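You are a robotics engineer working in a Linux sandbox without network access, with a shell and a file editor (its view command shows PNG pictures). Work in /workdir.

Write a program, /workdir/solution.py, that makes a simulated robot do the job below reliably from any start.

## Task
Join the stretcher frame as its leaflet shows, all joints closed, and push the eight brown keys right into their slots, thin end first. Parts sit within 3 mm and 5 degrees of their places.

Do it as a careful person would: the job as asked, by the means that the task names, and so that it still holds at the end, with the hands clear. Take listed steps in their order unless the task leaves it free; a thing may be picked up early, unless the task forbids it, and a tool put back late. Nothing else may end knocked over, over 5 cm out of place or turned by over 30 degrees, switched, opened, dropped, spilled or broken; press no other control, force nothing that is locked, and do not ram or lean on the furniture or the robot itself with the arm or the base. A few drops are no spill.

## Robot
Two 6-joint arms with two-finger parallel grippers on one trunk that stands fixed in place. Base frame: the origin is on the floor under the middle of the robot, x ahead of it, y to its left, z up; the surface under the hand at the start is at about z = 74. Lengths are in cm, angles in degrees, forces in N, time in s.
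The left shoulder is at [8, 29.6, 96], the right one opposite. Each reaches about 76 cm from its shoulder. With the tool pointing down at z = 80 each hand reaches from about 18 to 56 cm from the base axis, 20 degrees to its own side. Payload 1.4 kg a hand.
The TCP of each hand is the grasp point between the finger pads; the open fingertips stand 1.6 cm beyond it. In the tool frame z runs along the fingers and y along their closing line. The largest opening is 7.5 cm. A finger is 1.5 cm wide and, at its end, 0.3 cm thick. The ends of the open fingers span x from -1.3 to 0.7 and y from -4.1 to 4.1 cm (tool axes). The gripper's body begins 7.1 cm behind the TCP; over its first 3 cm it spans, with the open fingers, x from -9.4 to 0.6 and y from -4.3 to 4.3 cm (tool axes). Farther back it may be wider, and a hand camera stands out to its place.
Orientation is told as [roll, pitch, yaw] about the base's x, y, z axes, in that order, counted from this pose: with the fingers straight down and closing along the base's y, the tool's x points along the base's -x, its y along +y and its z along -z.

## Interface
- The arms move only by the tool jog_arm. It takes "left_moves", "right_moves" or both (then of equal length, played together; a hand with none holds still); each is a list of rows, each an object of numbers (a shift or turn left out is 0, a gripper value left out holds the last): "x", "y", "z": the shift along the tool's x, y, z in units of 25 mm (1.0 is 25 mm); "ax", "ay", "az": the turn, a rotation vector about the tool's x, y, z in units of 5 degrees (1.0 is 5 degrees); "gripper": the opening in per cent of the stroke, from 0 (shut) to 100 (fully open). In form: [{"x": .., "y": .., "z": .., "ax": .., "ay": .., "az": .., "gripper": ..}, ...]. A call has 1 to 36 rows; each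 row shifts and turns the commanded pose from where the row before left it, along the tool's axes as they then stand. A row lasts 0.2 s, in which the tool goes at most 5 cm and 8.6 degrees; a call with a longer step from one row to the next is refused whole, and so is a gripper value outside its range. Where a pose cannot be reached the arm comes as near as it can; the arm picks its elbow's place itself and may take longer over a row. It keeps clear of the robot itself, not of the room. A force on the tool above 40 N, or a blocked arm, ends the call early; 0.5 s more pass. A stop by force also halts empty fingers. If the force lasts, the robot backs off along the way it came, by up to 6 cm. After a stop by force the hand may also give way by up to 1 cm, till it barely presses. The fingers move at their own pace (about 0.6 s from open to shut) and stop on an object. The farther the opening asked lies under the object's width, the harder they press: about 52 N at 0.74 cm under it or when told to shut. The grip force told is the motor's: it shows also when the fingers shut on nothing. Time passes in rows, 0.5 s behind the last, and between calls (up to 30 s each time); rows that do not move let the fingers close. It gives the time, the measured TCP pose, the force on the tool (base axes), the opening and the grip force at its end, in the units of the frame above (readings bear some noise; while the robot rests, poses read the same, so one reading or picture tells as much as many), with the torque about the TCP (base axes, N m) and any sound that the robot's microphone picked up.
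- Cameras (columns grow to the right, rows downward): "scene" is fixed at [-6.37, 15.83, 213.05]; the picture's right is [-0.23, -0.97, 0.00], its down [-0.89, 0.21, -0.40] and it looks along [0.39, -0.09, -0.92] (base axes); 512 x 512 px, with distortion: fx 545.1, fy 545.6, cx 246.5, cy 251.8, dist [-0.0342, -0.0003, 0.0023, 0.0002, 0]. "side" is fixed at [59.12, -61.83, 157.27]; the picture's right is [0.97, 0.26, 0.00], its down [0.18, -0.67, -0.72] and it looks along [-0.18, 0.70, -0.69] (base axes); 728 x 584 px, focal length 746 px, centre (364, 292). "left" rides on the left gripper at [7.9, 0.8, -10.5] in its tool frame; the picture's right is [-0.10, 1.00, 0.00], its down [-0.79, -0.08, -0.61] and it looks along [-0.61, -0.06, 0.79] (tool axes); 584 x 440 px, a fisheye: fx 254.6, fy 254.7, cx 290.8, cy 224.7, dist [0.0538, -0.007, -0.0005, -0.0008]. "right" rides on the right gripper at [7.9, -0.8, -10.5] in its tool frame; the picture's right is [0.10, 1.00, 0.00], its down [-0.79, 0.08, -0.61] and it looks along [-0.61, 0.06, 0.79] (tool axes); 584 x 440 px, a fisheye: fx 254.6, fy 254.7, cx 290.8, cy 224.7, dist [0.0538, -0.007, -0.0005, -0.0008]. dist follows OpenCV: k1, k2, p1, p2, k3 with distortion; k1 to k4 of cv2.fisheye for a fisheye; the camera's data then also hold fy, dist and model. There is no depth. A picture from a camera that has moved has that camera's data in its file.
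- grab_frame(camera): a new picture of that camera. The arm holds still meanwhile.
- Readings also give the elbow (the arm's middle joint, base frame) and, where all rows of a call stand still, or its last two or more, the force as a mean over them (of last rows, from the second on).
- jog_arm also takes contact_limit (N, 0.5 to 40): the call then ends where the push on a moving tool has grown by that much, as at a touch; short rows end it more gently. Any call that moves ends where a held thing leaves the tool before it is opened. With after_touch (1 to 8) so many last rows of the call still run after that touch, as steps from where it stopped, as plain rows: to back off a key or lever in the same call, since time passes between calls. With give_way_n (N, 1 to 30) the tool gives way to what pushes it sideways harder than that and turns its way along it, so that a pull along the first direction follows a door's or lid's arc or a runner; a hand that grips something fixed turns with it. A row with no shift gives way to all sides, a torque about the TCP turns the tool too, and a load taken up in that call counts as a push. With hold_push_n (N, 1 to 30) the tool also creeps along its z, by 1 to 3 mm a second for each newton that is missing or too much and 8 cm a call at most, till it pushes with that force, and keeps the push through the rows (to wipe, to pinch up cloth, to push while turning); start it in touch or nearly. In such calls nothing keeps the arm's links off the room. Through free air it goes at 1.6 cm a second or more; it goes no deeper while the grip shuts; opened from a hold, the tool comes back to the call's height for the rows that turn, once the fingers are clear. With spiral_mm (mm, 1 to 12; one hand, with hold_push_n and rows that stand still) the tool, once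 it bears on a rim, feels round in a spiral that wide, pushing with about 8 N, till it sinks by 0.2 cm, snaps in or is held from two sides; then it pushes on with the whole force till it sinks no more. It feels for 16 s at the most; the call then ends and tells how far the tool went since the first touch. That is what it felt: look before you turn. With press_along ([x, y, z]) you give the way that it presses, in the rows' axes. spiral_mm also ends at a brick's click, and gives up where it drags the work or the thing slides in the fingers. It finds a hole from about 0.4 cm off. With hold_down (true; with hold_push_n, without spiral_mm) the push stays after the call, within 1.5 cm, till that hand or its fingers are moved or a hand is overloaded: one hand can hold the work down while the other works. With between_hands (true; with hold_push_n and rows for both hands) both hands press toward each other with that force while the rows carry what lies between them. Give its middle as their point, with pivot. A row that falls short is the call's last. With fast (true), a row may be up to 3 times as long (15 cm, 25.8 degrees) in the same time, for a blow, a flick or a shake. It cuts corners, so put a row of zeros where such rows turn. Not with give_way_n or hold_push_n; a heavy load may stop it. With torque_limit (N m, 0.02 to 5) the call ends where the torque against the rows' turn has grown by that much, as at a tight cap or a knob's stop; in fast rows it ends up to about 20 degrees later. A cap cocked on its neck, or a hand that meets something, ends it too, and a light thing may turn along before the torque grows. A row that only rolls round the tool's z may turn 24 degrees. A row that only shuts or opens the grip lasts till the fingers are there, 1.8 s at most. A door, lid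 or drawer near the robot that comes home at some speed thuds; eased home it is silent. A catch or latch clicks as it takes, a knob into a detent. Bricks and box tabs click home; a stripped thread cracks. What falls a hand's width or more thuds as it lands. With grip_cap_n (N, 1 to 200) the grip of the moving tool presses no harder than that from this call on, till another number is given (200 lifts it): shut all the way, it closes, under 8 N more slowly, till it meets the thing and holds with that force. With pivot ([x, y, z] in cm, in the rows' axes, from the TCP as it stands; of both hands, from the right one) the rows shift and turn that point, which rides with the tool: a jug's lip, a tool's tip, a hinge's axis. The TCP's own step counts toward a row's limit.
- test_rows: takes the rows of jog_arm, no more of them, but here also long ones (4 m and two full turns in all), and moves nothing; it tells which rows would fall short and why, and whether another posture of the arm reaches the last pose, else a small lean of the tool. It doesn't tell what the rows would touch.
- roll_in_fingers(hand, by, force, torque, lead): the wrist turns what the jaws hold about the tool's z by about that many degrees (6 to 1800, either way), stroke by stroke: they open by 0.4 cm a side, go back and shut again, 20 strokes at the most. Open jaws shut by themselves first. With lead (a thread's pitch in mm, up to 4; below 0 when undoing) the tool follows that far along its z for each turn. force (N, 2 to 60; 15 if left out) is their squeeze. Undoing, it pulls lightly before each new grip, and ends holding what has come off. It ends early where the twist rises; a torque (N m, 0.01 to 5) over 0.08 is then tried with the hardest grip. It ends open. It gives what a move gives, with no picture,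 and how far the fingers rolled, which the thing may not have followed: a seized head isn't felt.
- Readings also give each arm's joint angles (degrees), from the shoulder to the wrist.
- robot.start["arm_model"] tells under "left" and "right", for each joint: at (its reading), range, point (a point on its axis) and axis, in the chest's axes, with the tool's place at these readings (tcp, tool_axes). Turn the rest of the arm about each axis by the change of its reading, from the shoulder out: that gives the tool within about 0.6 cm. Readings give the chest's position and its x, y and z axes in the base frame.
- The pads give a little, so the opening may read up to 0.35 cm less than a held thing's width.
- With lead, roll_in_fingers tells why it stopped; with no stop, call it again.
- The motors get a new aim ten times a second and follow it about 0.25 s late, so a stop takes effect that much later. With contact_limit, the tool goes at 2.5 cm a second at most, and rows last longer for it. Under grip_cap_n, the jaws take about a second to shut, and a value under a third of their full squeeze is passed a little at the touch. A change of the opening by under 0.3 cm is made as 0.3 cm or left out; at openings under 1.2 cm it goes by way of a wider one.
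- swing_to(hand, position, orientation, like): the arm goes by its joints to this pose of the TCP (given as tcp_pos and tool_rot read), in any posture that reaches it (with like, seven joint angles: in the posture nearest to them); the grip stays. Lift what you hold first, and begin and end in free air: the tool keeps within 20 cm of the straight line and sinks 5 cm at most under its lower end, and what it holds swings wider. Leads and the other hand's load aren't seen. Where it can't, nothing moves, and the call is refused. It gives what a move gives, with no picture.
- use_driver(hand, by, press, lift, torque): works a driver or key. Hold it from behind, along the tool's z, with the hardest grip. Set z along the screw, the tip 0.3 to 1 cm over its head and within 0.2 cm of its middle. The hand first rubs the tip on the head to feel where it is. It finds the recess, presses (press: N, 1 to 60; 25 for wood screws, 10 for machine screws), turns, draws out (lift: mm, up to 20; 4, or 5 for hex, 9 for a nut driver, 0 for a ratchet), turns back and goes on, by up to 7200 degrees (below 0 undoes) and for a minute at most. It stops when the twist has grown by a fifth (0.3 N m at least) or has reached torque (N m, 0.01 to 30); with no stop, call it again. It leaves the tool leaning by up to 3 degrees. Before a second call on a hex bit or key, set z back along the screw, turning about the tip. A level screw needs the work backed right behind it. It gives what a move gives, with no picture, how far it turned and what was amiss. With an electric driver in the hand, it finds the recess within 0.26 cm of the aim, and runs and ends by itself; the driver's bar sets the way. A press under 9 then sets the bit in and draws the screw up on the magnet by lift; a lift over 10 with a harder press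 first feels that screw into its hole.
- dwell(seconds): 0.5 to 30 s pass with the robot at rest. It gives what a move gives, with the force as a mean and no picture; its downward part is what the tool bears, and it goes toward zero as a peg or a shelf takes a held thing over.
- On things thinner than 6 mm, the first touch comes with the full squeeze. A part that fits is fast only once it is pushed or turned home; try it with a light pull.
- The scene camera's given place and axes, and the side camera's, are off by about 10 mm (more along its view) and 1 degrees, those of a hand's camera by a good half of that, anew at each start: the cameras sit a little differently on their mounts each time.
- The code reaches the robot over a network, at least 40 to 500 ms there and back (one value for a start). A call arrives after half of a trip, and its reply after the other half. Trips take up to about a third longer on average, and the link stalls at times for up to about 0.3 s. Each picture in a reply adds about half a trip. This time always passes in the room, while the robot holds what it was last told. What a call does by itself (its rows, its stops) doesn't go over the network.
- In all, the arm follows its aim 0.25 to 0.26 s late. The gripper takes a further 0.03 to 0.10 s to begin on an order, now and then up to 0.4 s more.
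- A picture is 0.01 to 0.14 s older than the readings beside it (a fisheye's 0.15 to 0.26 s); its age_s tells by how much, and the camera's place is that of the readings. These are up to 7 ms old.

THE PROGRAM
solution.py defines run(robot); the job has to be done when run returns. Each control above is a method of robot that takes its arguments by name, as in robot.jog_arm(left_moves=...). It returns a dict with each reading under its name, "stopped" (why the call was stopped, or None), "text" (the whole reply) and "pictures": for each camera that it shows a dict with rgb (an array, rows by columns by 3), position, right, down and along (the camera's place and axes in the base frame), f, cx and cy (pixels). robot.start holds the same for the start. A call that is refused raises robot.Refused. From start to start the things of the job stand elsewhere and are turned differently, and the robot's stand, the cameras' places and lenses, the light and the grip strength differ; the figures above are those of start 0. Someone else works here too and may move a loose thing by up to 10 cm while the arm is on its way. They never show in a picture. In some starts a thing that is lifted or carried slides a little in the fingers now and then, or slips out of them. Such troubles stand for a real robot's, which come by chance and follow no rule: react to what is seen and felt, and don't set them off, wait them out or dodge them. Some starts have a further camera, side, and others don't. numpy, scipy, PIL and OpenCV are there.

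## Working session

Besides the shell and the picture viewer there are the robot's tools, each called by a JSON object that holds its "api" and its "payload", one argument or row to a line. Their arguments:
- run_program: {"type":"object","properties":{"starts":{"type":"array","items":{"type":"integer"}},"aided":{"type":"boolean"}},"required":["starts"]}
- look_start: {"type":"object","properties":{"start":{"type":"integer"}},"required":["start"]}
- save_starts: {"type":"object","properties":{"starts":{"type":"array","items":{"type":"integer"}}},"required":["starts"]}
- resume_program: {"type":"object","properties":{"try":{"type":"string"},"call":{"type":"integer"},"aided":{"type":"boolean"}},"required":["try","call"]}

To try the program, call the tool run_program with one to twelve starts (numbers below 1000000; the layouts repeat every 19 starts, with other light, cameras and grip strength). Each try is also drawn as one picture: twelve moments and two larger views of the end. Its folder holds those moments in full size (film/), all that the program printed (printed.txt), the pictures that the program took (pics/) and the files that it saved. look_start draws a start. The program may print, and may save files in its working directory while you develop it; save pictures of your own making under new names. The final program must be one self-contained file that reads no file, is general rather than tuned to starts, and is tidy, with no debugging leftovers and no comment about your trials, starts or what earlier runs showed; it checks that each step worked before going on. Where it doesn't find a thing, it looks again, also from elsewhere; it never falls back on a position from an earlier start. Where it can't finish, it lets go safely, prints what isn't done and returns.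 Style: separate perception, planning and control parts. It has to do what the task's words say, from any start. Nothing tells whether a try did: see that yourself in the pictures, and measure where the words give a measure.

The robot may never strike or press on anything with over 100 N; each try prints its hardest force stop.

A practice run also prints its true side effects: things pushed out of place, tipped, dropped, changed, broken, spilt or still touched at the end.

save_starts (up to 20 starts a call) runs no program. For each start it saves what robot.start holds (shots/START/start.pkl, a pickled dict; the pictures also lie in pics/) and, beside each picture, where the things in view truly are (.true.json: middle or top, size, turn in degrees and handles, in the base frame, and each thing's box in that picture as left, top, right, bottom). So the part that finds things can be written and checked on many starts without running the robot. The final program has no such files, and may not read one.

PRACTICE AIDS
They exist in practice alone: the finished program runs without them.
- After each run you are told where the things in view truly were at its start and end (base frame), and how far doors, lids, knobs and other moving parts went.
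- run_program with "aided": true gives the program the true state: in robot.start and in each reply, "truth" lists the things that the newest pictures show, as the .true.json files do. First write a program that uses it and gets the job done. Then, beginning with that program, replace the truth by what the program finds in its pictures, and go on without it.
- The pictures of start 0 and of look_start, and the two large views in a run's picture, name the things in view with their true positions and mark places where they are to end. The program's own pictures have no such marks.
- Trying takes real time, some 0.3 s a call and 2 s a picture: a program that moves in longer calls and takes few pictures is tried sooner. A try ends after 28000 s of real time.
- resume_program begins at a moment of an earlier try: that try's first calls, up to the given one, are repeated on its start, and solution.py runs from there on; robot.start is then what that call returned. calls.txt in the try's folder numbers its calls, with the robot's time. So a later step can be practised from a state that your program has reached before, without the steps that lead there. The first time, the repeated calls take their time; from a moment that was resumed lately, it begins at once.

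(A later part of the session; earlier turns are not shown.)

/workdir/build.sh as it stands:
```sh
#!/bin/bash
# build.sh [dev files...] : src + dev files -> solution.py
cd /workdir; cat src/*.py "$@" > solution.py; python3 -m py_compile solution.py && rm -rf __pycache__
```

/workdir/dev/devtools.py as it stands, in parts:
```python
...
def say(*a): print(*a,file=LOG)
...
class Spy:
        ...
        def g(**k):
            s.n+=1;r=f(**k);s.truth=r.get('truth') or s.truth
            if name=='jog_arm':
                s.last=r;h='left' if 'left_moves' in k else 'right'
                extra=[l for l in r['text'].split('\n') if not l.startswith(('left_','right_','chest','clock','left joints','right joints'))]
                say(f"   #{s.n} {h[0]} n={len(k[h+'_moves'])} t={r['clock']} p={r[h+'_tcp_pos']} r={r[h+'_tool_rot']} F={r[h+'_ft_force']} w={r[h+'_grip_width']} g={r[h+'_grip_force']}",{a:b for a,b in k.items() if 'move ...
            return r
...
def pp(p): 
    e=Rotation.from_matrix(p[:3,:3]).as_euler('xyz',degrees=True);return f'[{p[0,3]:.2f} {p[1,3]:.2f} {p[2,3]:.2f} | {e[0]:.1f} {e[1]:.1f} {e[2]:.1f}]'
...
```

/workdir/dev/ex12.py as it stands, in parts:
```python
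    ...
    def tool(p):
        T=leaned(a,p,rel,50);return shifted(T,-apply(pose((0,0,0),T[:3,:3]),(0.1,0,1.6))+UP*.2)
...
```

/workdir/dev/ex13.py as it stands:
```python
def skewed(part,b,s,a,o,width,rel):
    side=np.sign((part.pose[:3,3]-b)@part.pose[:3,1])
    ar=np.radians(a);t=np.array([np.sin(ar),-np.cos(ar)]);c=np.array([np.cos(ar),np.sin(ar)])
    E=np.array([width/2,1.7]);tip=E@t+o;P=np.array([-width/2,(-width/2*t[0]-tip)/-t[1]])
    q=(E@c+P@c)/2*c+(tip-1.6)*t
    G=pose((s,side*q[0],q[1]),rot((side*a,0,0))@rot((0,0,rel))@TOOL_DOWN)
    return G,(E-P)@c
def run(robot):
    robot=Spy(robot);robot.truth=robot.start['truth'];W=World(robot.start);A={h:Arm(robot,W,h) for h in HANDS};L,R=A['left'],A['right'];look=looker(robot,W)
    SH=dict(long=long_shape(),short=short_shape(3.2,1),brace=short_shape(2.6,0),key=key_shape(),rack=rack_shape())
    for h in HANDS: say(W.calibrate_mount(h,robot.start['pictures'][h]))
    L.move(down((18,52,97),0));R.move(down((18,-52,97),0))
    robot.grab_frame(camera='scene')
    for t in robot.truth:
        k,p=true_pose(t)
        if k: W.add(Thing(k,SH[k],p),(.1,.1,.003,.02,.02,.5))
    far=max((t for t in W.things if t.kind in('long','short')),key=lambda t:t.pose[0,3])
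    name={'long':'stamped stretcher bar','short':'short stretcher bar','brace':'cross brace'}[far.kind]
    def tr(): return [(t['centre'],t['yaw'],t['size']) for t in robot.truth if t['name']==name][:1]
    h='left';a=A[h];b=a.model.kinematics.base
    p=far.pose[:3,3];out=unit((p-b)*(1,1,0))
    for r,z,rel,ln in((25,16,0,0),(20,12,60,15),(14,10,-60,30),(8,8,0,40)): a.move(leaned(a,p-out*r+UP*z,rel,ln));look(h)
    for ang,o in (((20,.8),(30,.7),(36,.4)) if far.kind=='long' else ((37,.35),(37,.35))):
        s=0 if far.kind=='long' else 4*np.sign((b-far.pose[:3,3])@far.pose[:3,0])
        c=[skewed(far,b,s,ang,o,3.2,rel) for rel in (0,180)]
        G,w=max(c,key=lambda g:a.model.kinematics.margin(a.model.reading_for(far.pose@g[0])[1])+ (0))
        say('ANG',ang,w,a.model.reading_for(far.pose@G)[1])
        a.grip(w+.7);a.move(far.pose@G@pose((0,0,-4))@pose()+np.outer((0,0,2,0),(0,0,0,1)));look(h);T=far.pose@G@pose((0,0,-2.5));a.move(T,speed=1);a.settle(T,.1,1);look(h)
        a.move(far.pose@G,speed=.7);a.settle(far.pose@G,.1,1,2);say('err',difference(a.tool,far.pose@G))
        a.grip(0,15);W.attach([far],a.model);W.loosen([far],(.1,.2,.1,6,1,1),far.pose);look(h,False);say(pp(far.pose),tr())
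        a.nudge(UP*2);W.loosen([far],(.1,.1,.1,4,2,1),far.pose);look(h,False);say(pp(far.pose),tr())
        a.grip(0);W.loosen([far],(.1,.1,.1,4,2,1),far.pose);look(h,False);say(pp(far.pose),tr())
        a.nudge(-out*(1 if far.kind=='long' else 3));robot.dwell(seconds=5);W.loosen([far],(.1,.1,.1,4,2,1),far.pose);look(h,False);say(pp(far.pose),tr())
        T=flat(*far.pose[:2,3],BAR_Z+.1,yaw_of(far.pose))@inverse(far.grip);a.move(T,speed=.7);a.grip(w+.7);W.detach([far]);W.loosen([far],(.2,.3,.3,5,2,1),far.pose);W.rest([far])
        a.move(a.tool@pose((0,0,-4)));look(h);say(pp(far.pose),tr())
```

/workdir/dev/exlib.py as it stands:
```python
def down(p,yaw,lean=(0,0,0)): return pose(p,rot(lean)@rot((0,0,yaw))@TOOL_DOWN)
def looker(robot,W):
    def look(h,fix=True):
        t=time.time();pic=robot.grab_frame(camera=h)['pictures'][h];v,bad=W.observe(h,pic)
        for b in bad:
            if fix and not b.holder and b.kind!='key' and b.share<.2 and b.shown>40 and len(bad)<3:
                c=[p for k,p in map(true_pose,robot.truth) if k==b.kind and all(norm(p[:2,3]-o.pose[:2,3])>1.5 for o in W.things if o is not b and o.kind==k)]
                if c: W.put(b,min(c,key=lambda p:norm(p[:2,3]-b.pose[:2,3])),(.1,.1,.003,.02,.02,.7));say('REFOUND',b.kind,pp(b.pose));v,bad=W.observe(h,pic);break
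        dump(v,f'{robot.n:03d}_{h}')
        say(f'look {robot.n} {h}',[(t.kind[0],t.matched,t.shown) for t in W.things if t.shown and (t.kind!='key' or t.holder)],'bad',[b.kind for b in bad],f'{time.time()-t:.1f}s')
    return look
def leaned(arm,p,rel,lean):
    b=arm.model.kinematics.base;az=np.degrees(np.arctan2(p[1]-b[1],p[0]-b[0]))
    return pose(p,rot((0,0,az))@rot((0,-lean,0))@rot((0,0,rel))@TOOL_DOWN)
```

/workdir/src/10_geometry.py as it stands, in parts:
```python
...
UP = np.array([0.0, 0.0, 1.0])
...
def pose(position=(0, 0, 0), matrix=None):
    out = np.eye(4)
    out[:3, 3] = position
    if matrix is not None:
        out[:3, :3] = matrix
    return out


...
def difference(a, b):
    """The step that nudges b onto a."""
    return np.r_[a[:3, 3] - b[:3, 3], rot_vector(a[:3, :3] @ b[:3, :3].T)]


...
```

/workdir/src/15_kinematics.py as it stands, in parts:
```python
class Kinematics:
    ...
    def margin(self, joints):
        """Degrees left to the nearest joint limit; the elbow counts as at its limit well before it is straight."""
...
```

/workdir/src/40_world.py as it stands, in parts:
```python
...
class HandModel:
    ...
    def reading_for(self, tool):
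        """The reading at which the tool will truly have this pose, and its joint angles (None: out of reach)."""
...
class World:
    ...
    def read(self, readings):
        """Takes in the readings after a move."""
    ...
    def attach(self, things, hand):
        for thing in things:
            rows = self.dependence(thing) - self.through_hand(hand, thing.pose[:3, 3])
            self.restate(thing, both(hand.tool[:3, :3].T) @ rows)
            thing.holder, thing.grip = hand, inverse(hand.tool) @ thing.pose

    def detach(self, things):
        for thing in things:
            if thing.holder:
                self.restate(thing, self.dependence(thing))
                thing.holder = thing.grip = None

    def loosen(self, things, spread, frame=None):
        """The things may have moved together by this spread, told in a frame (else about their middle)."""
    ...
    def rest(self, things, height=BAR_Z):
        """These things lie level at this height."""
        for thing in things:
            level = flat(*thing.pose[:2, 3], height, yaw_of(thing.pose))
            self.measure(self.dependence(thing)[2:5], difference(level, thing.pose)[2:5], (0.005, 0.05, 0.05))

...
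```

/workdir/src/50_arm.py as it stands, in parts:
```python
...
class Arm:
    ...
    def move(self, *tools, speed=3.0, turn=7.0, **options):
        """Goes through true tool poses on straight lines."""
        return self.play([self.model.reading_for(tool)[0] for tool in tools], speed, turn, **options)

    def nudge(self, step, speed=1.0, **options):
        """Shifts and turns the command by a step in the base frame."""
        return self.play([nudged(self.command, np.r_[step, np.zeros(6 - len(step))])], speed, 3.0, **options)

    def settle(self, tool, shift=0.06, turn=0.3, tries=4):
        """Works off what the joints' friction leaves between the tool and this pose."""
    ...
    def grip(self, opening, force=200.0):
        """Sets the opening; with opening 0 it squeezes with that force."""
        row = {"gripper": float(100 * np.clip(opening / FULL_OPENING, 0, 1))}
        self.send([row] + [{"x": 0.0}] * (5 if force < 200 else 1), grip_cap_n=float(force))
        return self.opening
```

View /workdir/pics/m.png

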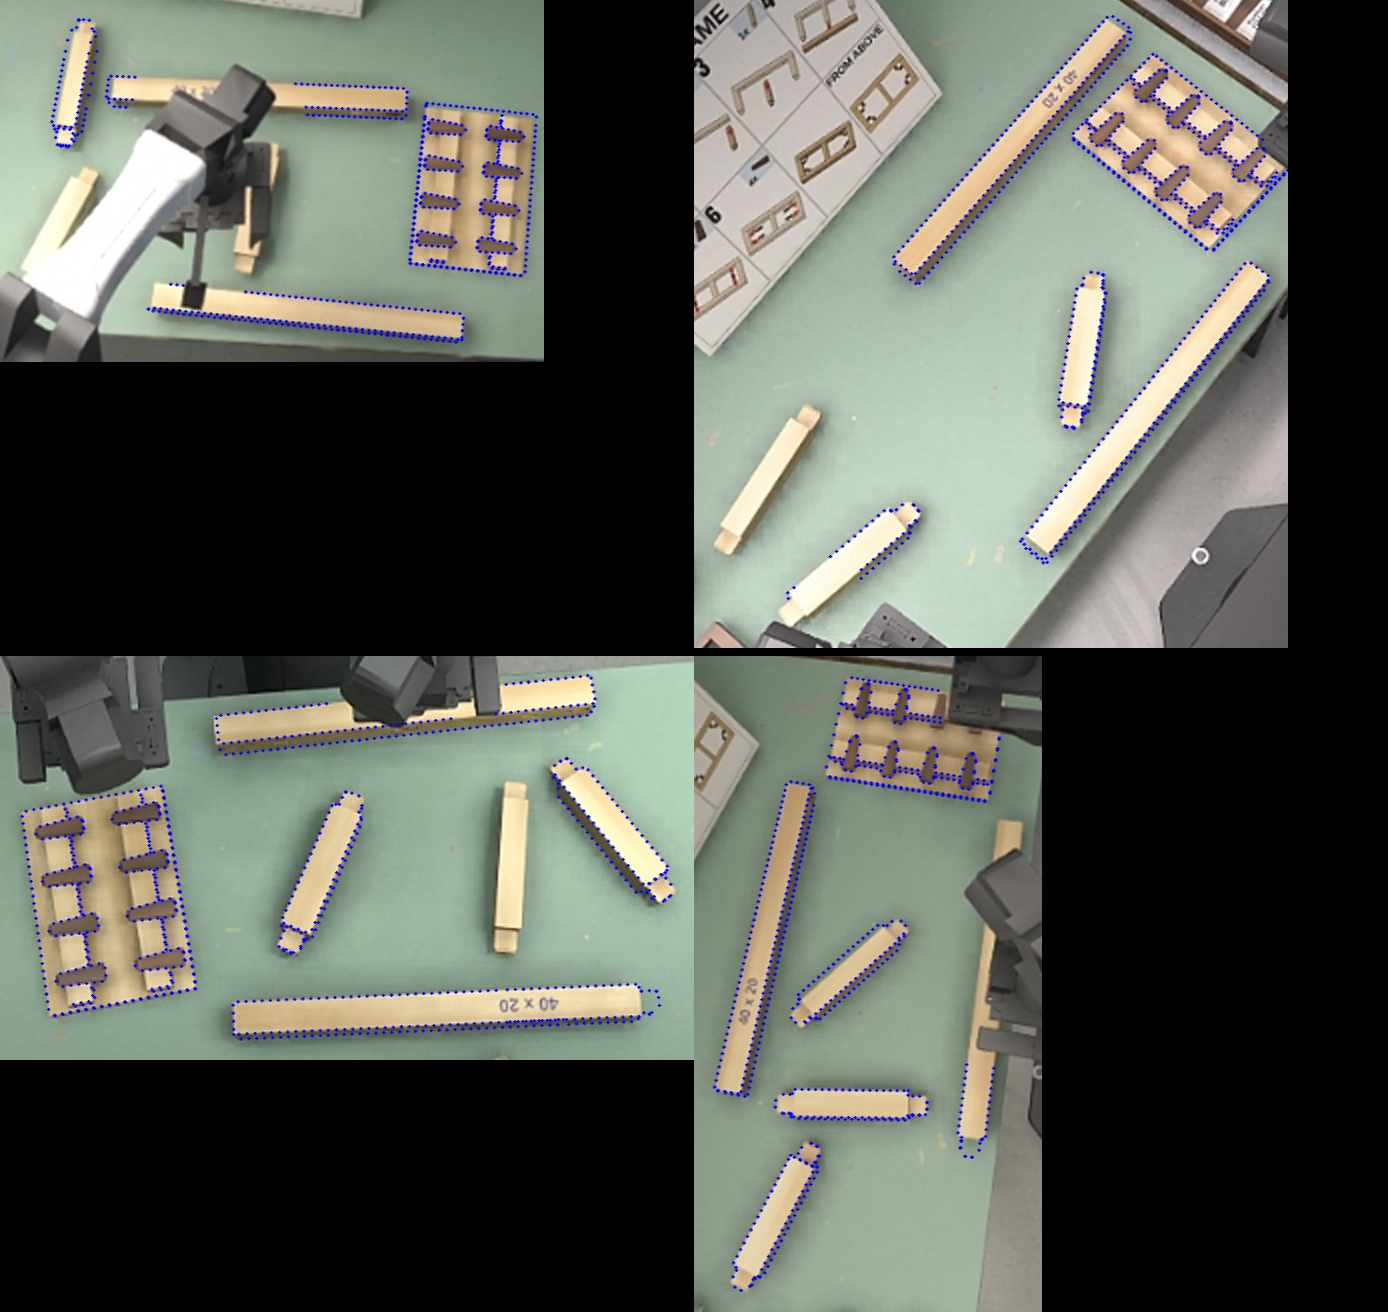

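```bash
cd /workdir && python3 - <<'EOF'
s=open('dev/ex13.py').read()
a=s.index("    for ang,o in")
s=s[:a].replace("in('long','short')","in('long',)")+'''    for ang,o,s in ((18,1.5,3),(25,1.2,-4),(25,.8,3.5),(18,.8,-3.5)):
        c=[skewed(far,b,s,ang,o,3.2,rel) for rel in (0,180)]
        G,w=max(c,key=lambda g:a.model.kinematics.margin(a.model.reading_for(far.pose@g[0])[1]))
        j=a.model.reading_for(far.pose@G)[1];say('ANG',ang,o,w,j)
        if j is None or j[2]<38: continue
        a.grip(w+.8);a.move(far.pose@G@pose((0,0,-5.5)));look(h);T=far.pose@G@pose((0,0,-3.5));a.move(T,speed=1);look(h)
        a.move(far.pose@G,speed=.7);a.settle(far.pose@G,.1,1,2);say('err',difference(a.tool,far.pose@G))
        a.grip(0);W.attach([far],a.model);W.loosen([far],(.1,.2,.1,8,1,1),far.pose);look(h,False);say(pp(far.pose),tr())
        a.nudge(UP*5-out*2);W.loosen([far],(.1,.1,.1,6,2,1),far.pose);look(h,False);say(pp(far.pose),tr())
        a.nudge(-out*8,speed=2);a.nudge(out*8,speed=2);robot.dwell(seconds=8);W.loosen([far],(.1,.1,.1,4,2,1),far.pose);look(h,False);say(pp(far.pose),tr())
        a.nudge(-UP*(far.pose[2,3]-75.9));a.grip(w+.7);W.detach([far]);W.loosen([far],(.2,.3,.3,5,2,1),far.pose);W.rest([far])
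        a.move(a.tool@pose((0,0,-4)));look(h);say(pp(far.pose),tr())
'''
open('dev/ex15.py','w').write(s)
EOF
./build.sh dev/devtools.py dev/exlib.py dev/ex15.py
```

```text
(no output)
```

{"api": "run_program", "payload": {
  "starts": [3,12],
  "aided": true
}}

```text
start 3: the program ran to its end; ended at 151 s after 88 calls; force stops 0; side effects: none; picture: runs/019_start3/film.png
truly, at the start (base frame, cm): stamped stretcher bar middle [54.6, 14.2, 75.7], turned -89.0 degrees; long stretcher bar middle [25.6, 5.6, 75.7], turned 88.0 degrees; short stretcher bar middle [39.2, 13.3, 75.7], turned 83.0 degrees; short stretcher bar middle [34.6, 39.1, 75.7], turned -111.0 degrees; cross brace middle [55.2, 39.6, 75.7], turned -93.0 degrees; canvas key middle [36.1, -10.6, 75.9], turned 177.0 degrees; canvas key middle [35.7, -18.6, 75.9], turned 177.0 degrees; canvas key middle [41.3, -10.9, 75.9], turned 177.0 degrees; canvas key middle [40.9, -18.9, 75.9], turned 177.0 degrees; canvas key middle [46.5, -11.2, 75.9], turned 177.0 degrees; canvas key middle [46.1, -19.2, 75.9], turned 177.0 degrees; canvas key middle [51.7, -11.5, 75.9], turned 177.0 degrees; canvas key middle [51.3, -19.5, 75.9], turned 177.0 degrees; paint box middle [43.8, -47.0, 75.3], turned -90.0 degrees; green small tube middle [44.4, -40.4, 75.4], turned -90.0 degrees; yellow small tube middle [44.4, -53.6, 75.4], turned 90.0 degrees
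truly, at the end (base frame, cm): stamped stretcher bar middle [50.0, 17.2, 75.7], turned -87.0 degrees; long stretcher bar middle [25.5, 5.6, 75.7], turned 88.0 degrees; short stretcher bar middle [36.4, 13.6, 75.7], turned 88.0 degrees; short stretcher bar middle [34.6, 39.1, 75.7], turned -111.0 degrees; cross brace middle [55.2, 39.6, 75.7], turned -93.0 degrees; canvas key middle [36.1, -10.6, 75.9], turned 177.0 degrees; canvas key middle [35.7, -18.6, 75.9], turned 177.0 degrees; canvas key middle [41.3, -10.9, 75.9], turned 177.0 degrees; canvas key middle [40.9, -18.9, 75.9], turned 177.0 degrees; canvas key middle [46.5, -11.2, 75.9], turned 177.0 degrees; canvas key middle [46.1, -19.2, 75.9], turned 177.0 degrees; canvas key middle [51.7, -11.5, 75.9], turned 177.0 degrees; canvas key middle [51.3, -19.5, 75.9], turned 177.0 degrees; key rest middle [43.7, -15.5, 74.8], turned -93.0 degrees; stretcher leaflet middle [79.1, 21.4, 87.3], turned -95.0 degrees; yellow small tube middle [44.4, -53.6, 75.4], turned 90.0 degrees

start 12: the program ran to its end; ended at 181 s after 90 calls; force stops 0; side effects: none; picture: runs/019_start12/film.png
truly, at the start (base frame, cm): stamped stretcher bar middle [55.9, 17.9, 75.7], turned -94.0 degrees; long stretcher bar middle [27.6, 24.7, 75.7], turned 90.0 degrees; short stretcher bar middle [40.8, 21.0, 75.7], turned -65.0 degrees; short stretcher bar middle [49.5, 51.7, 75.7], turned 121.0 degrees; cross brace middle [40.7, 37.6, 75.7], turned 101.0 degrees; canvas key middle [40.6, -10.8, 75.9], turned 180.0 degrees; canvas key middle [40.6, -18.8, 75.9], turned 180.0 degrees; canvas key middle [45.8, -10.9, 75.9], turned 180.0 degrees; canvas key middle [45.8, -18.9, 75.9], turned 180.0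 degrees; canvas key middle [51.0, -10.9, 75.9], turned 180.0 degrees; canvas key middle [51.0, -18.9, 75.9], turned 180.0 degrees; canvas key middle [56.2, -10.9, 75.9], turned 180.0 degrees; canvas key middle [56.2, -18.9, 75.9], turned 180.0 degrees; paint box middle [43.8, -42.0, 75.3], turned -90.0 degrees; yellow small tube middle [44.4, -48.6, 75.4], turned 90.0 degrees; green small tube middle [44.4, -35.4, 75.4], turned -90.0 degrees
truly, at the end (base frame, cm): stamped stretcher bar middle [50.4, 19.6, 75.7], turned -96.0 degrees; long stretcher bar middle [27.6, 24.7, 75.7], turned 90.0 degrees; short stretcher bar middle [39.0, 21.1, 75.7], turned -61.0 degrees; short stretcher bar middle [49.5, 51.7, 75.7], turned 121.0 degrees; cross brace middle [38.5, 37.9, 75.7], turned 103.0 degrees; canvas key middle [40.6, -10.8, 75.9], turned 180.0 degrees; canvas key middle [40.6, -18.8, 75.9], turned 180.0 degrees; canvas key middle [45.8, -10.9, 75.9], turned 180.0 degrees; canvas key middle [45.8, -18.9, 75.9], turned 180.0 degrees; canvas key middle [51.0, -10.9, 75.9], turned 180.0 degrees; canvas key middle [51.0, -18.9, 75.9], turned 180.0 degrees; canvas key middle [56.2, -10.9, 75.9], turned 180.0 degrees; canvas key middle [56.2, -18.9, 75.9], turned 180.0 degrees; stretcher leaflet middle [78.2, 8.8, 87.3], turned -81.0 degrees; key rest middle [48.4, -15.3, 74.8], turned -90.0 degrees; yellow small tube middle [44.4, -48.6, 75.4], turned 90.0 degrees
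```

```bash
cd /workdir && for s in 3 12; do tail -n +12 runs/019_start$s/log.txt | grep -v '^look' | grep -v ' n=1 ' | grep -E "ANG|^\[|g=[1-9]|stopp|REF" | sed -E 's/t=.*w=/w=/' | cut -c1-130 ; echo; done
```

```text
ANG 18 1.5 3.8520586619118147 [ 22.74  49.28  86.43  24.49  97.18 -70.77]
   #20 l n=2 w=3.19 g=50.3 {'grip_cap_n': 200.0} 
[54.57 14.20 75.70 | -0.0 0.0 90.8] [([54.5, 14.2, 76.1], -90.0, [40.0, 3.2, 3.4])]
   #22 l n=9 w=3.19 g=49.9  
[52.26 14.97 80.30 | -4.0 -1.3 90.4] [([52.5, 14.9, 80.5], -90.0, [40.0, 3.2, 3.4])]
   #24 l n=7 w=3.19 g=50.0  
   #25 l n=7 w=3.19 g=49.7  
[52.25 14.93 80.82 | -8.7 -0.8 90.7] [([52.4, 14.9, 80.9], -89.0, [40.0, 3.2, 3.4])]
   #28 l n=8 w=3.19 g=49.7  
[52.94 14.93 75.70 | -0.0 -0.0 90.6] [([52.9, 14.9, 75.7], -89.0, [40.0, 3.2, 3.4])]
ANG 25 1.2 4.090378530465972 [ 32.13  48.5   90.38  16.1  103.27 -63.38]
   #39 l n=2 w=3.31 g=46.7 {'grip_cap_n': 200.0} 
[53.71 14.95 76.03 | -12.8 -0.2 90.4] [([53.9, 14.8, 76.1], -90.0, [40.0, 3.2, 3.4])]
   #41 l n=9 w=3.18 g=40.0  
[51.00 15.71 79.57 | -8.7 0.4 90.5] [([51.4, 15.6, 79.4], -89.0, [40.0, 3.2, 3.4])]
   #43 l n=7 w=3.18 g=40.4  
   #44 l n=7 w=3.18 g=39.7  
[50.98 15.33 79.76 | -8.8 1.1 90.7] [([51.3, 15.2, 79.7], -89.0, [40.0, 3.2, 3.4])]
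   #47 l n=7 w=3.18 g=40.5  
REFOUND short [36.40 13.60 75.70 | 0.0 0.0 -2.0]
[52.00 15.51 75.70 | -0.0 -0.0 90.5] [([51.9, 15.5, 75.7], -89.0, [40.0, 3.2, 3.4])]
ANG 25 0.8 3.903855467203973 [ 23.21  39.71 106.4    7.25  99.81 -71.77]
   #58 l n=2 w=3.58 g=49.4 {'grip_cap_n': 200.0} 
[52.35 15.53 75.80 | -8.6 -0.1 90.1] [([52.3, 15.5, 75.9], -90.0, [40.0, 3.2, 3.4])]
   #60 l n=9 w=0.0 g=38.5  ['stopped in row 9 (left hand): the held thing left the tool; the commanded pose is now the measured on
[50.50 16.22 80.16 | -2.8 1.2 93.8] [([51.2, 16.6, 75.7], -86.0, [40.0, 3.2, 3.4])]
   #62 l n=7 w=0.0 g=38.7  
   #63 l n=7 w=0.0 g=38.4  
[50.46 15.94 80.33 | -2.9 1.6 93.8] [([51.2, 16.6, 75.7], -86.0, [40.0, 3.2, 3.4])]
   #66 l n=8 w=0.0 g=38.7  
REFOUND long [51.50 16.60 75.70 | 0.0 0.0 93.0]
[51.55 16.68 75.70 | -0.0 -0.0 93.0] [([51.5, 16.6, 75.7], -87.0, [40.0, 3.2, 3.4])]
ANG 18 0.8 3.62461487454878 [ 29.25  47.15  88.29  25.68  99.55 -62.62]
   #77 l n=2 w=3.37 g=50.0 {'grip_cap_n': 200.0} 
[51.47 16.67 75.81 | -9.6 -0.2 93.4] [([51.3, 16.6, 75.9], -87.0, [40.0, 3.2, 3.4])]
   #79 l n=9 w=3.17 g=50.3  
[49.86 17.27 80.02 | -12.6 0.3 93.2] [([49.9, 17.3, 79.9], -87.0, [40.0, 3.2, 3.4])]
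   #81 l n=7 w=3.17 g=50.3  
   #82 l n=7 w=3.17 g=49.5  
[49.70 16.99 80.25 | -12.8 0.6 93.4] [([49.7, 17.0, 80.2], -87.0, [40.0, 3.2, 3.4])]
   #85 l n=8 w=3.17 g=50.0  
[50.07 17.23 75.70 | -0.0 -0.0 92.7] [([50.0, 17.2, 75.7], -87.0, [40.0, 3.2, 3.4])]

ANG 18 1.5 3.8520586619118147 [ 16.35  49.61  86.3   24.84  93.56 -75.81]
   #20 l n=2 w=3.2 g=53.3 {'grip_cap_n': 200.0} 
[55.68 17.90 75.85 | -4.4 -1.0 85.6] [([55.9, 17.9, 76.1], -95.0, [40.0, 3.2, 3.4])]
   #22 l n=9 w=3.2 g=52.6  
[53.66 18.55 80.65 | -9.9 -0.7 85.7] [([53.8, 18.6, 80.7], -94.0, [40.0, 3.2, 3.4])]
   #24 l n=7 w=3.2 g=52.6  
   #25 l n=7 w=3.2 g=52.2  
[53.65 18.32 80.88 | -10.4 -0.4 85.7] [([53.8, 18.4, 80.9], -94.0, [40.0, 3.2, 3.4])]
   #28 l n=8 w=3.2 g=53.1  
[54.24 18.37 75.70 | -0.0 0.0 85.7] [([54.2, 18.4, 75.7], -94.0, [40.0, 3.2, 3.4])]
ANG 25 1.2 4.090378530465972 [ 26.11  46.4   95.06  13.25  98.87 -67.72]
   #40 l n=2 w=3.35 g=47.3 {'grip_cap_n': 200.0} 
[54.78 18.34 75.94 | -11.2 -0.1 85.7] [([55.1, 18.2, 76.1], -95.0, [40.0, 3.2, 3.4])]
   #42 l n=9 w=3.17 g=49.4  
[52.06 19.12 79.69 | -6.9 -0.1 85.5] [([52.6, 19.0, 79.5], -95.0, [40.0, 3.2, 3.4])]
   #44 l n=7 w=3.17 g=49.6  
   #45 l n=7 w=3.17 g=49.5  
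[52.01 18.87 79.94 | -7.2 0.2 85.7] [([52.5, 18.7, 79.7], -94.0, [40.0, 3.2, 3.4])]
   #48 l n=8 w=3.17 g=48.8  
REFOUND short [39.10 21.10 75.70 | 0.0 0.0 -151.0]
[52.97 18.82 75.70 | -0.0 0.0 85.0] [([53.0, 18.8, 75.7], -95.0, [40.0, 3.2, 3.4])]
ANG 25 0.8 3.903855467203973 [ 16.33  39.61 107.17   6.81  94.59 -77.4 ]
   #59 l n=2 w=3.6 g=52.8 {'grip_cap_n': 200.0} 
[53.37 18.76 75.74 | -6.4 0.0 84.4] [([53.4, 18.7, 75.9], -96.0, [40.0, 3.2, 3.4])]
   #61 l n=9 w=3.15 g=53.3  
[50.82 19.38 79.93 | -7.6 0.1 84.3] [([51.3, 19.3, 79.7], -96.0, [40.0, 3.2, 3.4])]
   #63 l n=7 w=3.15 g=53.0  
   #64 l n=7 w=3.15 g=53.2  
[50.81 19.31 80.10 | -7.1 -0.0 84.4] [([51.3, 19.2, 79.9], -96.0, [40.0, 3.2, 3.4])]
   #67 l n=8 w=3.15 g=53.0  
[51.86 19.20 75.70 | -0.0 0.0 84.8] [([51.8, 19.2, 75.7], -95.0, [40.0, 3.2, 3.4])]
ANG 18 0.8 3.62461487454878 [ 24.86  43.49  95.77  21.86  95.81 -68.85]
   #79 l n=2 w=3.3 g=53.5 {'grip_cap_n': 200.0} 
[52.10 19.18 75.86 | -8.5 -0.3 84.0] [([52.1, 19.2, 76.0], -96.0, [40.0, 3.2, 3.4])]
   #81 l n=9 w=3.17 g=52.8  
[50.02 19.73 80.14 | -9.6 0.2 84.4] [([50.1, 19.8, 80.1], -96.0, [40.0, 3.2, 3.4])]
   #83 l n=7 w=3.17 g=53.1  
   #84 l n=7 w=3.17 g=52.9  
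[49.86 19.41 80.29 | -10.0 0.6 84.5] [([50.0, 19.5, 80.2], -96.0, [40.0, 3.2, 3.4])]
   #87 l n=8 w=3.17 g=53.3  
[50.42 19.63 75.70 | -0.0 0.0 84.3] [([50.4, 19.6, 75.7], -96.0, [40.0, 3.2, 3.4])]
```

```bash
cd /workdir && ls && ls src dev && cat build.sh && wc -l src/* && cat src/10_geometry.py src/15_kinematics.py src/20_shapes.py
```

```text
build.sh
dev
lay.py
pics
runs
shots
solution.py
src
start0
dev:
base.py
crop.py
devtools.py
ex1.py
ex10.py
ex11.py
ex12.py
ex13.py
ex14.py
ex15.py
ex2.py
ex3.py
ex4.py
ex5.py
ex6.py
ex7.py
ex8.py
ex9.py
exlib.py
kin.py
lib.py
lib0.py
mont.py
t1.py
t10.py
t11.py
t12.py
t2.py
t3.py
t4.py
t5.py
t6.py
t7.py
t8.py
t9.py

src:
10_geometry.py
15_kinematics.py
20_shapes.py
30_edges.py
35_search.py
40_world.py
50_arm.py
#!/bin/bash
# build.sh [dev files...] : src + dev files -> solution.py
cd /workdir; cat src/*.py "$@" > solution.py; python3 -m py_compile solution.py && rm -rf __pycache__
  102 src/10_geometry.py
   62 src/15_kinematics.py
  127 src/20_shapes.py
  290 src/30_edges.py
   88 src/35_search.py
  283 src/40_world.py
   80 src/50_arm.py
 1032 total
"""Join a stretcher frame and key its corners with two arms.

Lengths are in cm, angles in degrees, forces in N. Poses are 4 x 4 matrices in the base frame.
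The file has five parts: geometry, perception, arm control, planning and the job itself.
"""
import functools
import itertools

import cv2
import numpy as np
from scipy.spatial.transform import Rotation

# ======================================================================================
# Geometry
# ======================================================================================

TABLE_Z = 74.0
UP = np.array([0.0, 0.0, 1.0])
TOOL_DOWN = np.diag([-1.0, 1.0, -1.0])


def rot(vector):
    """Rotation matrix of a rotation vector in degrees."""
    return cv2.Rodrigues(np.radians(np.asarray(vector, float)))[0]


def rot_vector(matrix):
    return Rotation.from_matrix(matrix).as_rotvec(degrees=True)


def pose(position=(0, 0, 0), matrix=None):
    out = np.eye(4)
    out[:3, 3] = position
    if matrix is not None:
        out[:3, :3] = matrix
    return out


def flat(x, y, z, yaw=0.0):
    """Level pose at a point, turned about the vertical."""
    return pose((x, y, z), rot((0, 0, yaw)))


def inverse(p):
    return pose(-p[:3, :3].T @ p[:3, 3], p[:3, :3].T)


def apply(p, points):
    return np.asarray(points, float) @ p[:3, :3].T + p[:3, 3]


def shifted(p, offset):
    return pose(p[:3, 3] + offset, p[:3, :3])


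def nudged(p, step):
    """The pose shifted by step[:3] and turned about its own origin by step[3:]."""
    return pose(p[:3, 3] + step[:3], rot(step[3:]) @ p[:3, :3])


def difference(a, b):
    """The step that nudges b onto a."""
    return np.r_[a[:3, 3] - b[:3, 3], rot_vector(a[:3, :3] @ b[:3, :3].T)]


def yaw_of(p):
    return np.degrees(np.arctan2(p[1, 0], p[0, 0]))


def wrap(angle, period=360.0):
    return (angle + period / 2) % period - period / 2


def unit(v):
    return v / (np.linalg.norm(v, axis=-1, keepdims=True) + 1e-12)


def norm(v):
    return float(np.linalg.norm(v))


def spread_of(*deviations):
    return np.diag(np.square(deviations, dtype=float))


def lever(offset):
    """How a step of one frame moves a frame that is fixed to it at this offset."""
    out = np.eye(6)
    out[:3, 3:] = np.radians(np.cross(np.eye(3), offset).T)
    return out


def both(matrix):
    """A rotation acting on the shift and on the turn of a step."""
    return np.kron(np.eye(2), matrix)


def angle_about(axis, a, b):
    """The signed angle from a to b about an axis."""
    return np.degrees(np.arctan2(axis @ np.cross(a, b), a @ b - (a @ axis) * (b @ axis)))


class Kinematics:
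    """One arm's six joints, from the model that the robot gives."""

    def __init__(self, model, chest):
        used = [i for i, axis in enumerate(model["axis"]) if np.any(axis)]
        self.used = used
        self.at, self.range = np.array(model["at"])[used], np.array(model["range"])[used]
        self.axes = unit(np.array(model["axis"])[used]) @ chest[:3, :3].T
        self.points = apply(chest, np.array(model["point"])[used])
        tool_axes = Rotation.from_matrix(np.array(model["tool_axes"]).T).as_matrix()
        self.tool = chest @ pose(model["tcp"], tool_axes)
        self.base = self.points[0]
        roll = self.axes[5]
        wrist = self.points[5] + roll * ((self.points[4] - self.points[5]) @ roll)
        self.wrist_in_tool = apply(inverse(self.tool), wrist)
        self.roll_in_tool = self.tool[:3, :3].T @ roll
        self.radial = unit(np.cross(self.axes[1], UP))
        self.chain = [self.in_plane(p) for p in (*self.points[1:4], wrist)]

    def in_plane(self, point):
        return complex((point - self.base) @ self.radial, point[2])

    def forward(self, joints):
        """The tool's pose, and each joint's axis and a point on it."""
        whole, axes, points = np.eye(4), [], []
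        for axis, point, turn in zip(self.axes, self.points, joints - self.at):
            axes.append(whole[:3, :3] @ axis)
            points.append(apply(whole, point))
            matrix = rot(axis * turn)
            whole = whole @ pose(point - matrix @ point, matrix)
        return whole @ self.tool, np.array(axes), np.array(points)

    def solve(self, tool):
        """The joint angles for a pose, or None if it is too far away."""
        offset = apply(tool, self.wrist_in_tool) - self.base
        swing = angle_about(self.axes[0], self.radial, offset)
        back = rot(-swing * self.axes[0])
        matrix = back @ tool[:3, :3]
        roll = matrix @ self.roll_in_tool
        pitch = angle_about(self.axes[1], self.axes[5], roll)
        shoulder, elbow, hinge, wrist = self.chain
        reach = self.in_plane(back @ offset + self.base) + (hinge - wrist) * np.exp(-1j * np.radians(pitch)) - shoulder
        upper, fore = abs(elbow - shoulder), abs(hinge - elbow)
        cosine = (abs(reach) ** 2 + upper ** 2 - fore ** 2) / (2 * upper * abs(reach))
        if abs(cosine) >= 1:
            return None
        upper_arm = upper * np.exp(1j * (np.angle(reach) + np.arccos(cosine)))
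        first = -np.degrees(np.angle(upper_arm / (elbow - shoulder)))
        second = -np.degrees(np.angle((reach - upper_arm) / (hinge - elbow)))
        matrix = rot(-pitch * self.axes[1]) @ matrix
        lean = angle_about(self.axes[4], self.axes[5], matrix @ self.roll_in_tool)
        twist = angle_about(self.axes[5], self.tool[:3, 0], (rot(-lean * self.axes[4]) @ matrix)[:, 0])
        return wrap(self.at + (swing, first, wrap(second - first), wrap(pitch - second), lean, twist))

    def margin(self, joints):
        """Degrees left to the nearest joint limit; the elbow counts as at its limit well before it is straight."""
        if joints is None:
            return -90.0
        room = np.minimum(joints - self.range[:, 0], self.range[:, 1] - joints)
        return float(min(room.min(), (joints[2] - 22.0) / 2))


# ======================================================================================
# Perception: shapes of the parts
# ======================================================================================

BENCH, WOOD, WOOD_SIDE, BROWN, HOLE, FINGER, UNKNOWN = range(7)

BAR_HEIGHT, BAR_WIDTH, BRACE_WIDTH = 3.4, 3.2, 2.6
LONG_HALF, SHORT_HALF, TENON_LENGTH = 20.0, 6.8, 2.2
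TENON_WIDTH, TENON_HEIGHT, CHAMFER = 2.2, 1.0, 0.2
CORNER_AT = LONG_HALF - BAR_WIDTH / 2
LONG_SLOT_AT, SHORT_SLOT_AT = 13.2, 3.2
MORTISE_DARK, SLOT_DARK = (2.28, 1.0), (1.54, 0.53)      # the part of each opening that looks dark
KEY_HALF, KEY_THICK, KEY_HEAD, KEY_TIP, KEY_BEVEL = 2.49, 0.5, 1.82, 1.14, 0.14
RACK_HALF, RACK_PLATE, RACK_TOP = (11.0, 7.5), 0.4, 1.62
RAIL_AT, RAIL_WIDTH, RAIL_HALF = 4.0, 2.52, 10.5
BAR_Z = TABLE_Z + BAR_HEIGHT / 2
# Sections of a finger: tool z, from x, to x, inner and outer face counted from the pad.
FINGER_SECTIONS = ((-5.2, -6.55, 0.82, 0.37, 2.32), (-1.12, -2.8, 0.75, 0.05, 0.72),
                   (1.6, -0.52, 0.7, 0.0, 0.28))

BLOCK_FACES = ((0, 1, 3, 2), (4, 5, 7, 6), (0, 1, 5, 4), (2, 3, 7, 6), (0, 2, 6, 4), (1, 3, 7, 5))
BLOCK_EDGES = [(tuple(sorted(set(f) & set(g))), (i, j))
               for (i, f), (j, g) in itertools.combinations(enumerate(BLOCK_FACES), 2)
               if len(set(f) & set(g)) == 2]


def loft(sections):
    """Convex blocks between rectangles (x, y0, y1, z0, z1) that follow each other along x."""
    rings = [[(x, y, z) for y in (y0, y1) for z in (z0, z1)] for x, y0, y1, z0, z1 in sections]
    return [np.array(a + b, float) for a, b in zip(rings, rings[1:])]


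def box(x0, x1, y0, y1, z0, z1):
    return loft([(x0, y0, y1, z0, z1), (x1, y0, y1, z0, z1)])


def taper(sections):
    """Like loft, for centred rectangles (x, width, height)."""
    return loft([(x, -w / 2, w / 2, -h / 2, h / 2) for x, w, h in sections])


class Shape:
    """Convex blocks with a material each, and points along their edges."""

    def __init__(self, groups, spacing=0.2):
        self.corners = np.array([b for blocks, _ in groups for b in blocks])
        self.material = np.array([m for blocks, m in groups for _ in blocks])
        quads = self.corners[:, np.array(BLOCK_FACES)]
        normal = unit(np.cross(quads[:, :, 2] - quads[:, :, 0], quads[:, :, 3] - quads[:, :, 1]))
        outward = quads.mean(2) - self.corners.mean(1)[:, None]
        self.normal = normal * np.sign((normal * outward).sum(-1, keepdims=True))
        self.offset = (self.normal * quads.mean(2)).sum(-1)
        rows = []
        for block, corners in enumerate(self.corners):
            for (a, b), faces in BLOCK_EDGES:
                length = norm(corners[b] - corners[a])
                count = int(round(length / spacing))
                rows += [(block, a, b, *faces, k, (k + 0.5) / count) for k in range(count)]
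        rows = np.array(rows)
        block, a, b, face_a, face_b, self.rank = rows[:, :6].astype(int).T
        self.source = (block, a, b, rows[:, 6:])
        start, end = self.corners[block, a], self.corners[block, b]
        self.points = start + rows[:, 6:] * (end - start)
        self.tangents = unit(end - start)
        self.sides = np.stack([self.normal[block, face_a], self.normal[block, face_b]], 1)
        self.spacing = spacing


def hole(at, size):
    """A dark opening in a bar's inner face; its lower lip is lit."""
    width, height = size
    return box(at - width / 2, at + width / 2, BAR_WIDTH / 2 - 0.02, BAR_WIDTH / 2 + 0.003,
               0.055 - height / 2, 0.055 + height / 2)


def long_shape():
    """x runs along the bar, y out of the face with the mortises, z up."""
    holes = hole(0, MORTISE_DARK)
    for s in (-1, 1):
        holes += hole(s * CORNER_AT, MORTISE_DARK) + hole(s * LONG_SLOT_AT, SLOT_DARK)
    body = taper([(-LONG_HALF, BAR_WIDTH, BAR_HEIGHT), (LONG_HALF, BAR_WIDTH, BAR_HEIGHT)])
    return Shape([(body, WOOD), (holes, HOLE)])


def short_shape(width, slots):
    """x runs along the bar, y out of the face with the key slots, z up."""
    blocks = taper([(-SHORT_HALF, width, BAR_HEIGHT), (SHORT_HALF, width, BAR_HEIGHT)])
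    w, h, end = TENON_WIDTH, TENON_HEIGHT, SHORT_HALF + TENON_LENGTH
    holes = []
    for s in (-1, 1):
        blocks += taper([(s * SHORT_HALF, w, h), (s * (end - CHAMFER), w, h),
                         (s * end, w - 2 * CHAMFER, h - 2 * CHAMFER)])
        if slots:
            holes += hole(s * SHORT_SLOT_AT, SLOT_DARK)
    return Shape([(blocks, WOOD), (holes, HOLE)])


def key_shape():
    """x points to the thin end, z up."""
    return Shape([(taper([(-KEY_HALF, KEY_HEAD, KEY_THICK), (KEY_HALF - KEY_BEVEL, KEY_TIP, KEY_THICK),
                          (KEY_HALF, KEY_TIP - 2.4 * KEY_BEVEL, KEY_THICK - 2 * KEY_BEVEL)]), BROWN)], 0.1)


def rack_shape():
    """x runs along the rails; the origin lies on the bench."""
    blocks = box(-RACK_HALF[0], RACK_HALF[0], -RACK_HALF[1], RACK_HALF[1], 0, RACK_PLATE)
    for y in (-RAIL_AT, RAIL_AT):
        blocks += box(-RAIL_HALF, RAIL_HALF, y - RAIL_WIDTH / 2, y + RAIL_WIDTH / 2, RACK_PLATE, RACK_TOP)
    return Shape([(blocks, WOOD)])


@functools.cache
def gripper_shape(opening, margin=0.0):
    """The fingers and the gripper's body in the tool frame."""
    fingers = []
    for s in (-1, 1):
        rings = [(z + margin, x0 - margin, x1 + margin, s * (opening / 2 + inner - margin),
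                  s * (opening / 2 + outer + margin)) for z, x0, x1, inner, outer in FINGER_SECTIONS]
        fingers += [b[:, [1, 2, 0]] for b in loft(rings)]
    base = FINGER_SECTIONS[0][0] + 0.3
    reach = max(opening / 2 + 3.0, 5.2)
    roots = [box(-9.4, 1.0, *sorted((s * (opening / 2 - 0.1), s * (opening / 2 + 3.0))), -7.0, base)[0]
             for s in (-1, 1)]
    body = box(-9.4, 1.2, -reach, reach, -20.0, -5.9)
    return Shape([(fingers, FINGER), (roots + body, UNKNOWN)], 0.1)
```

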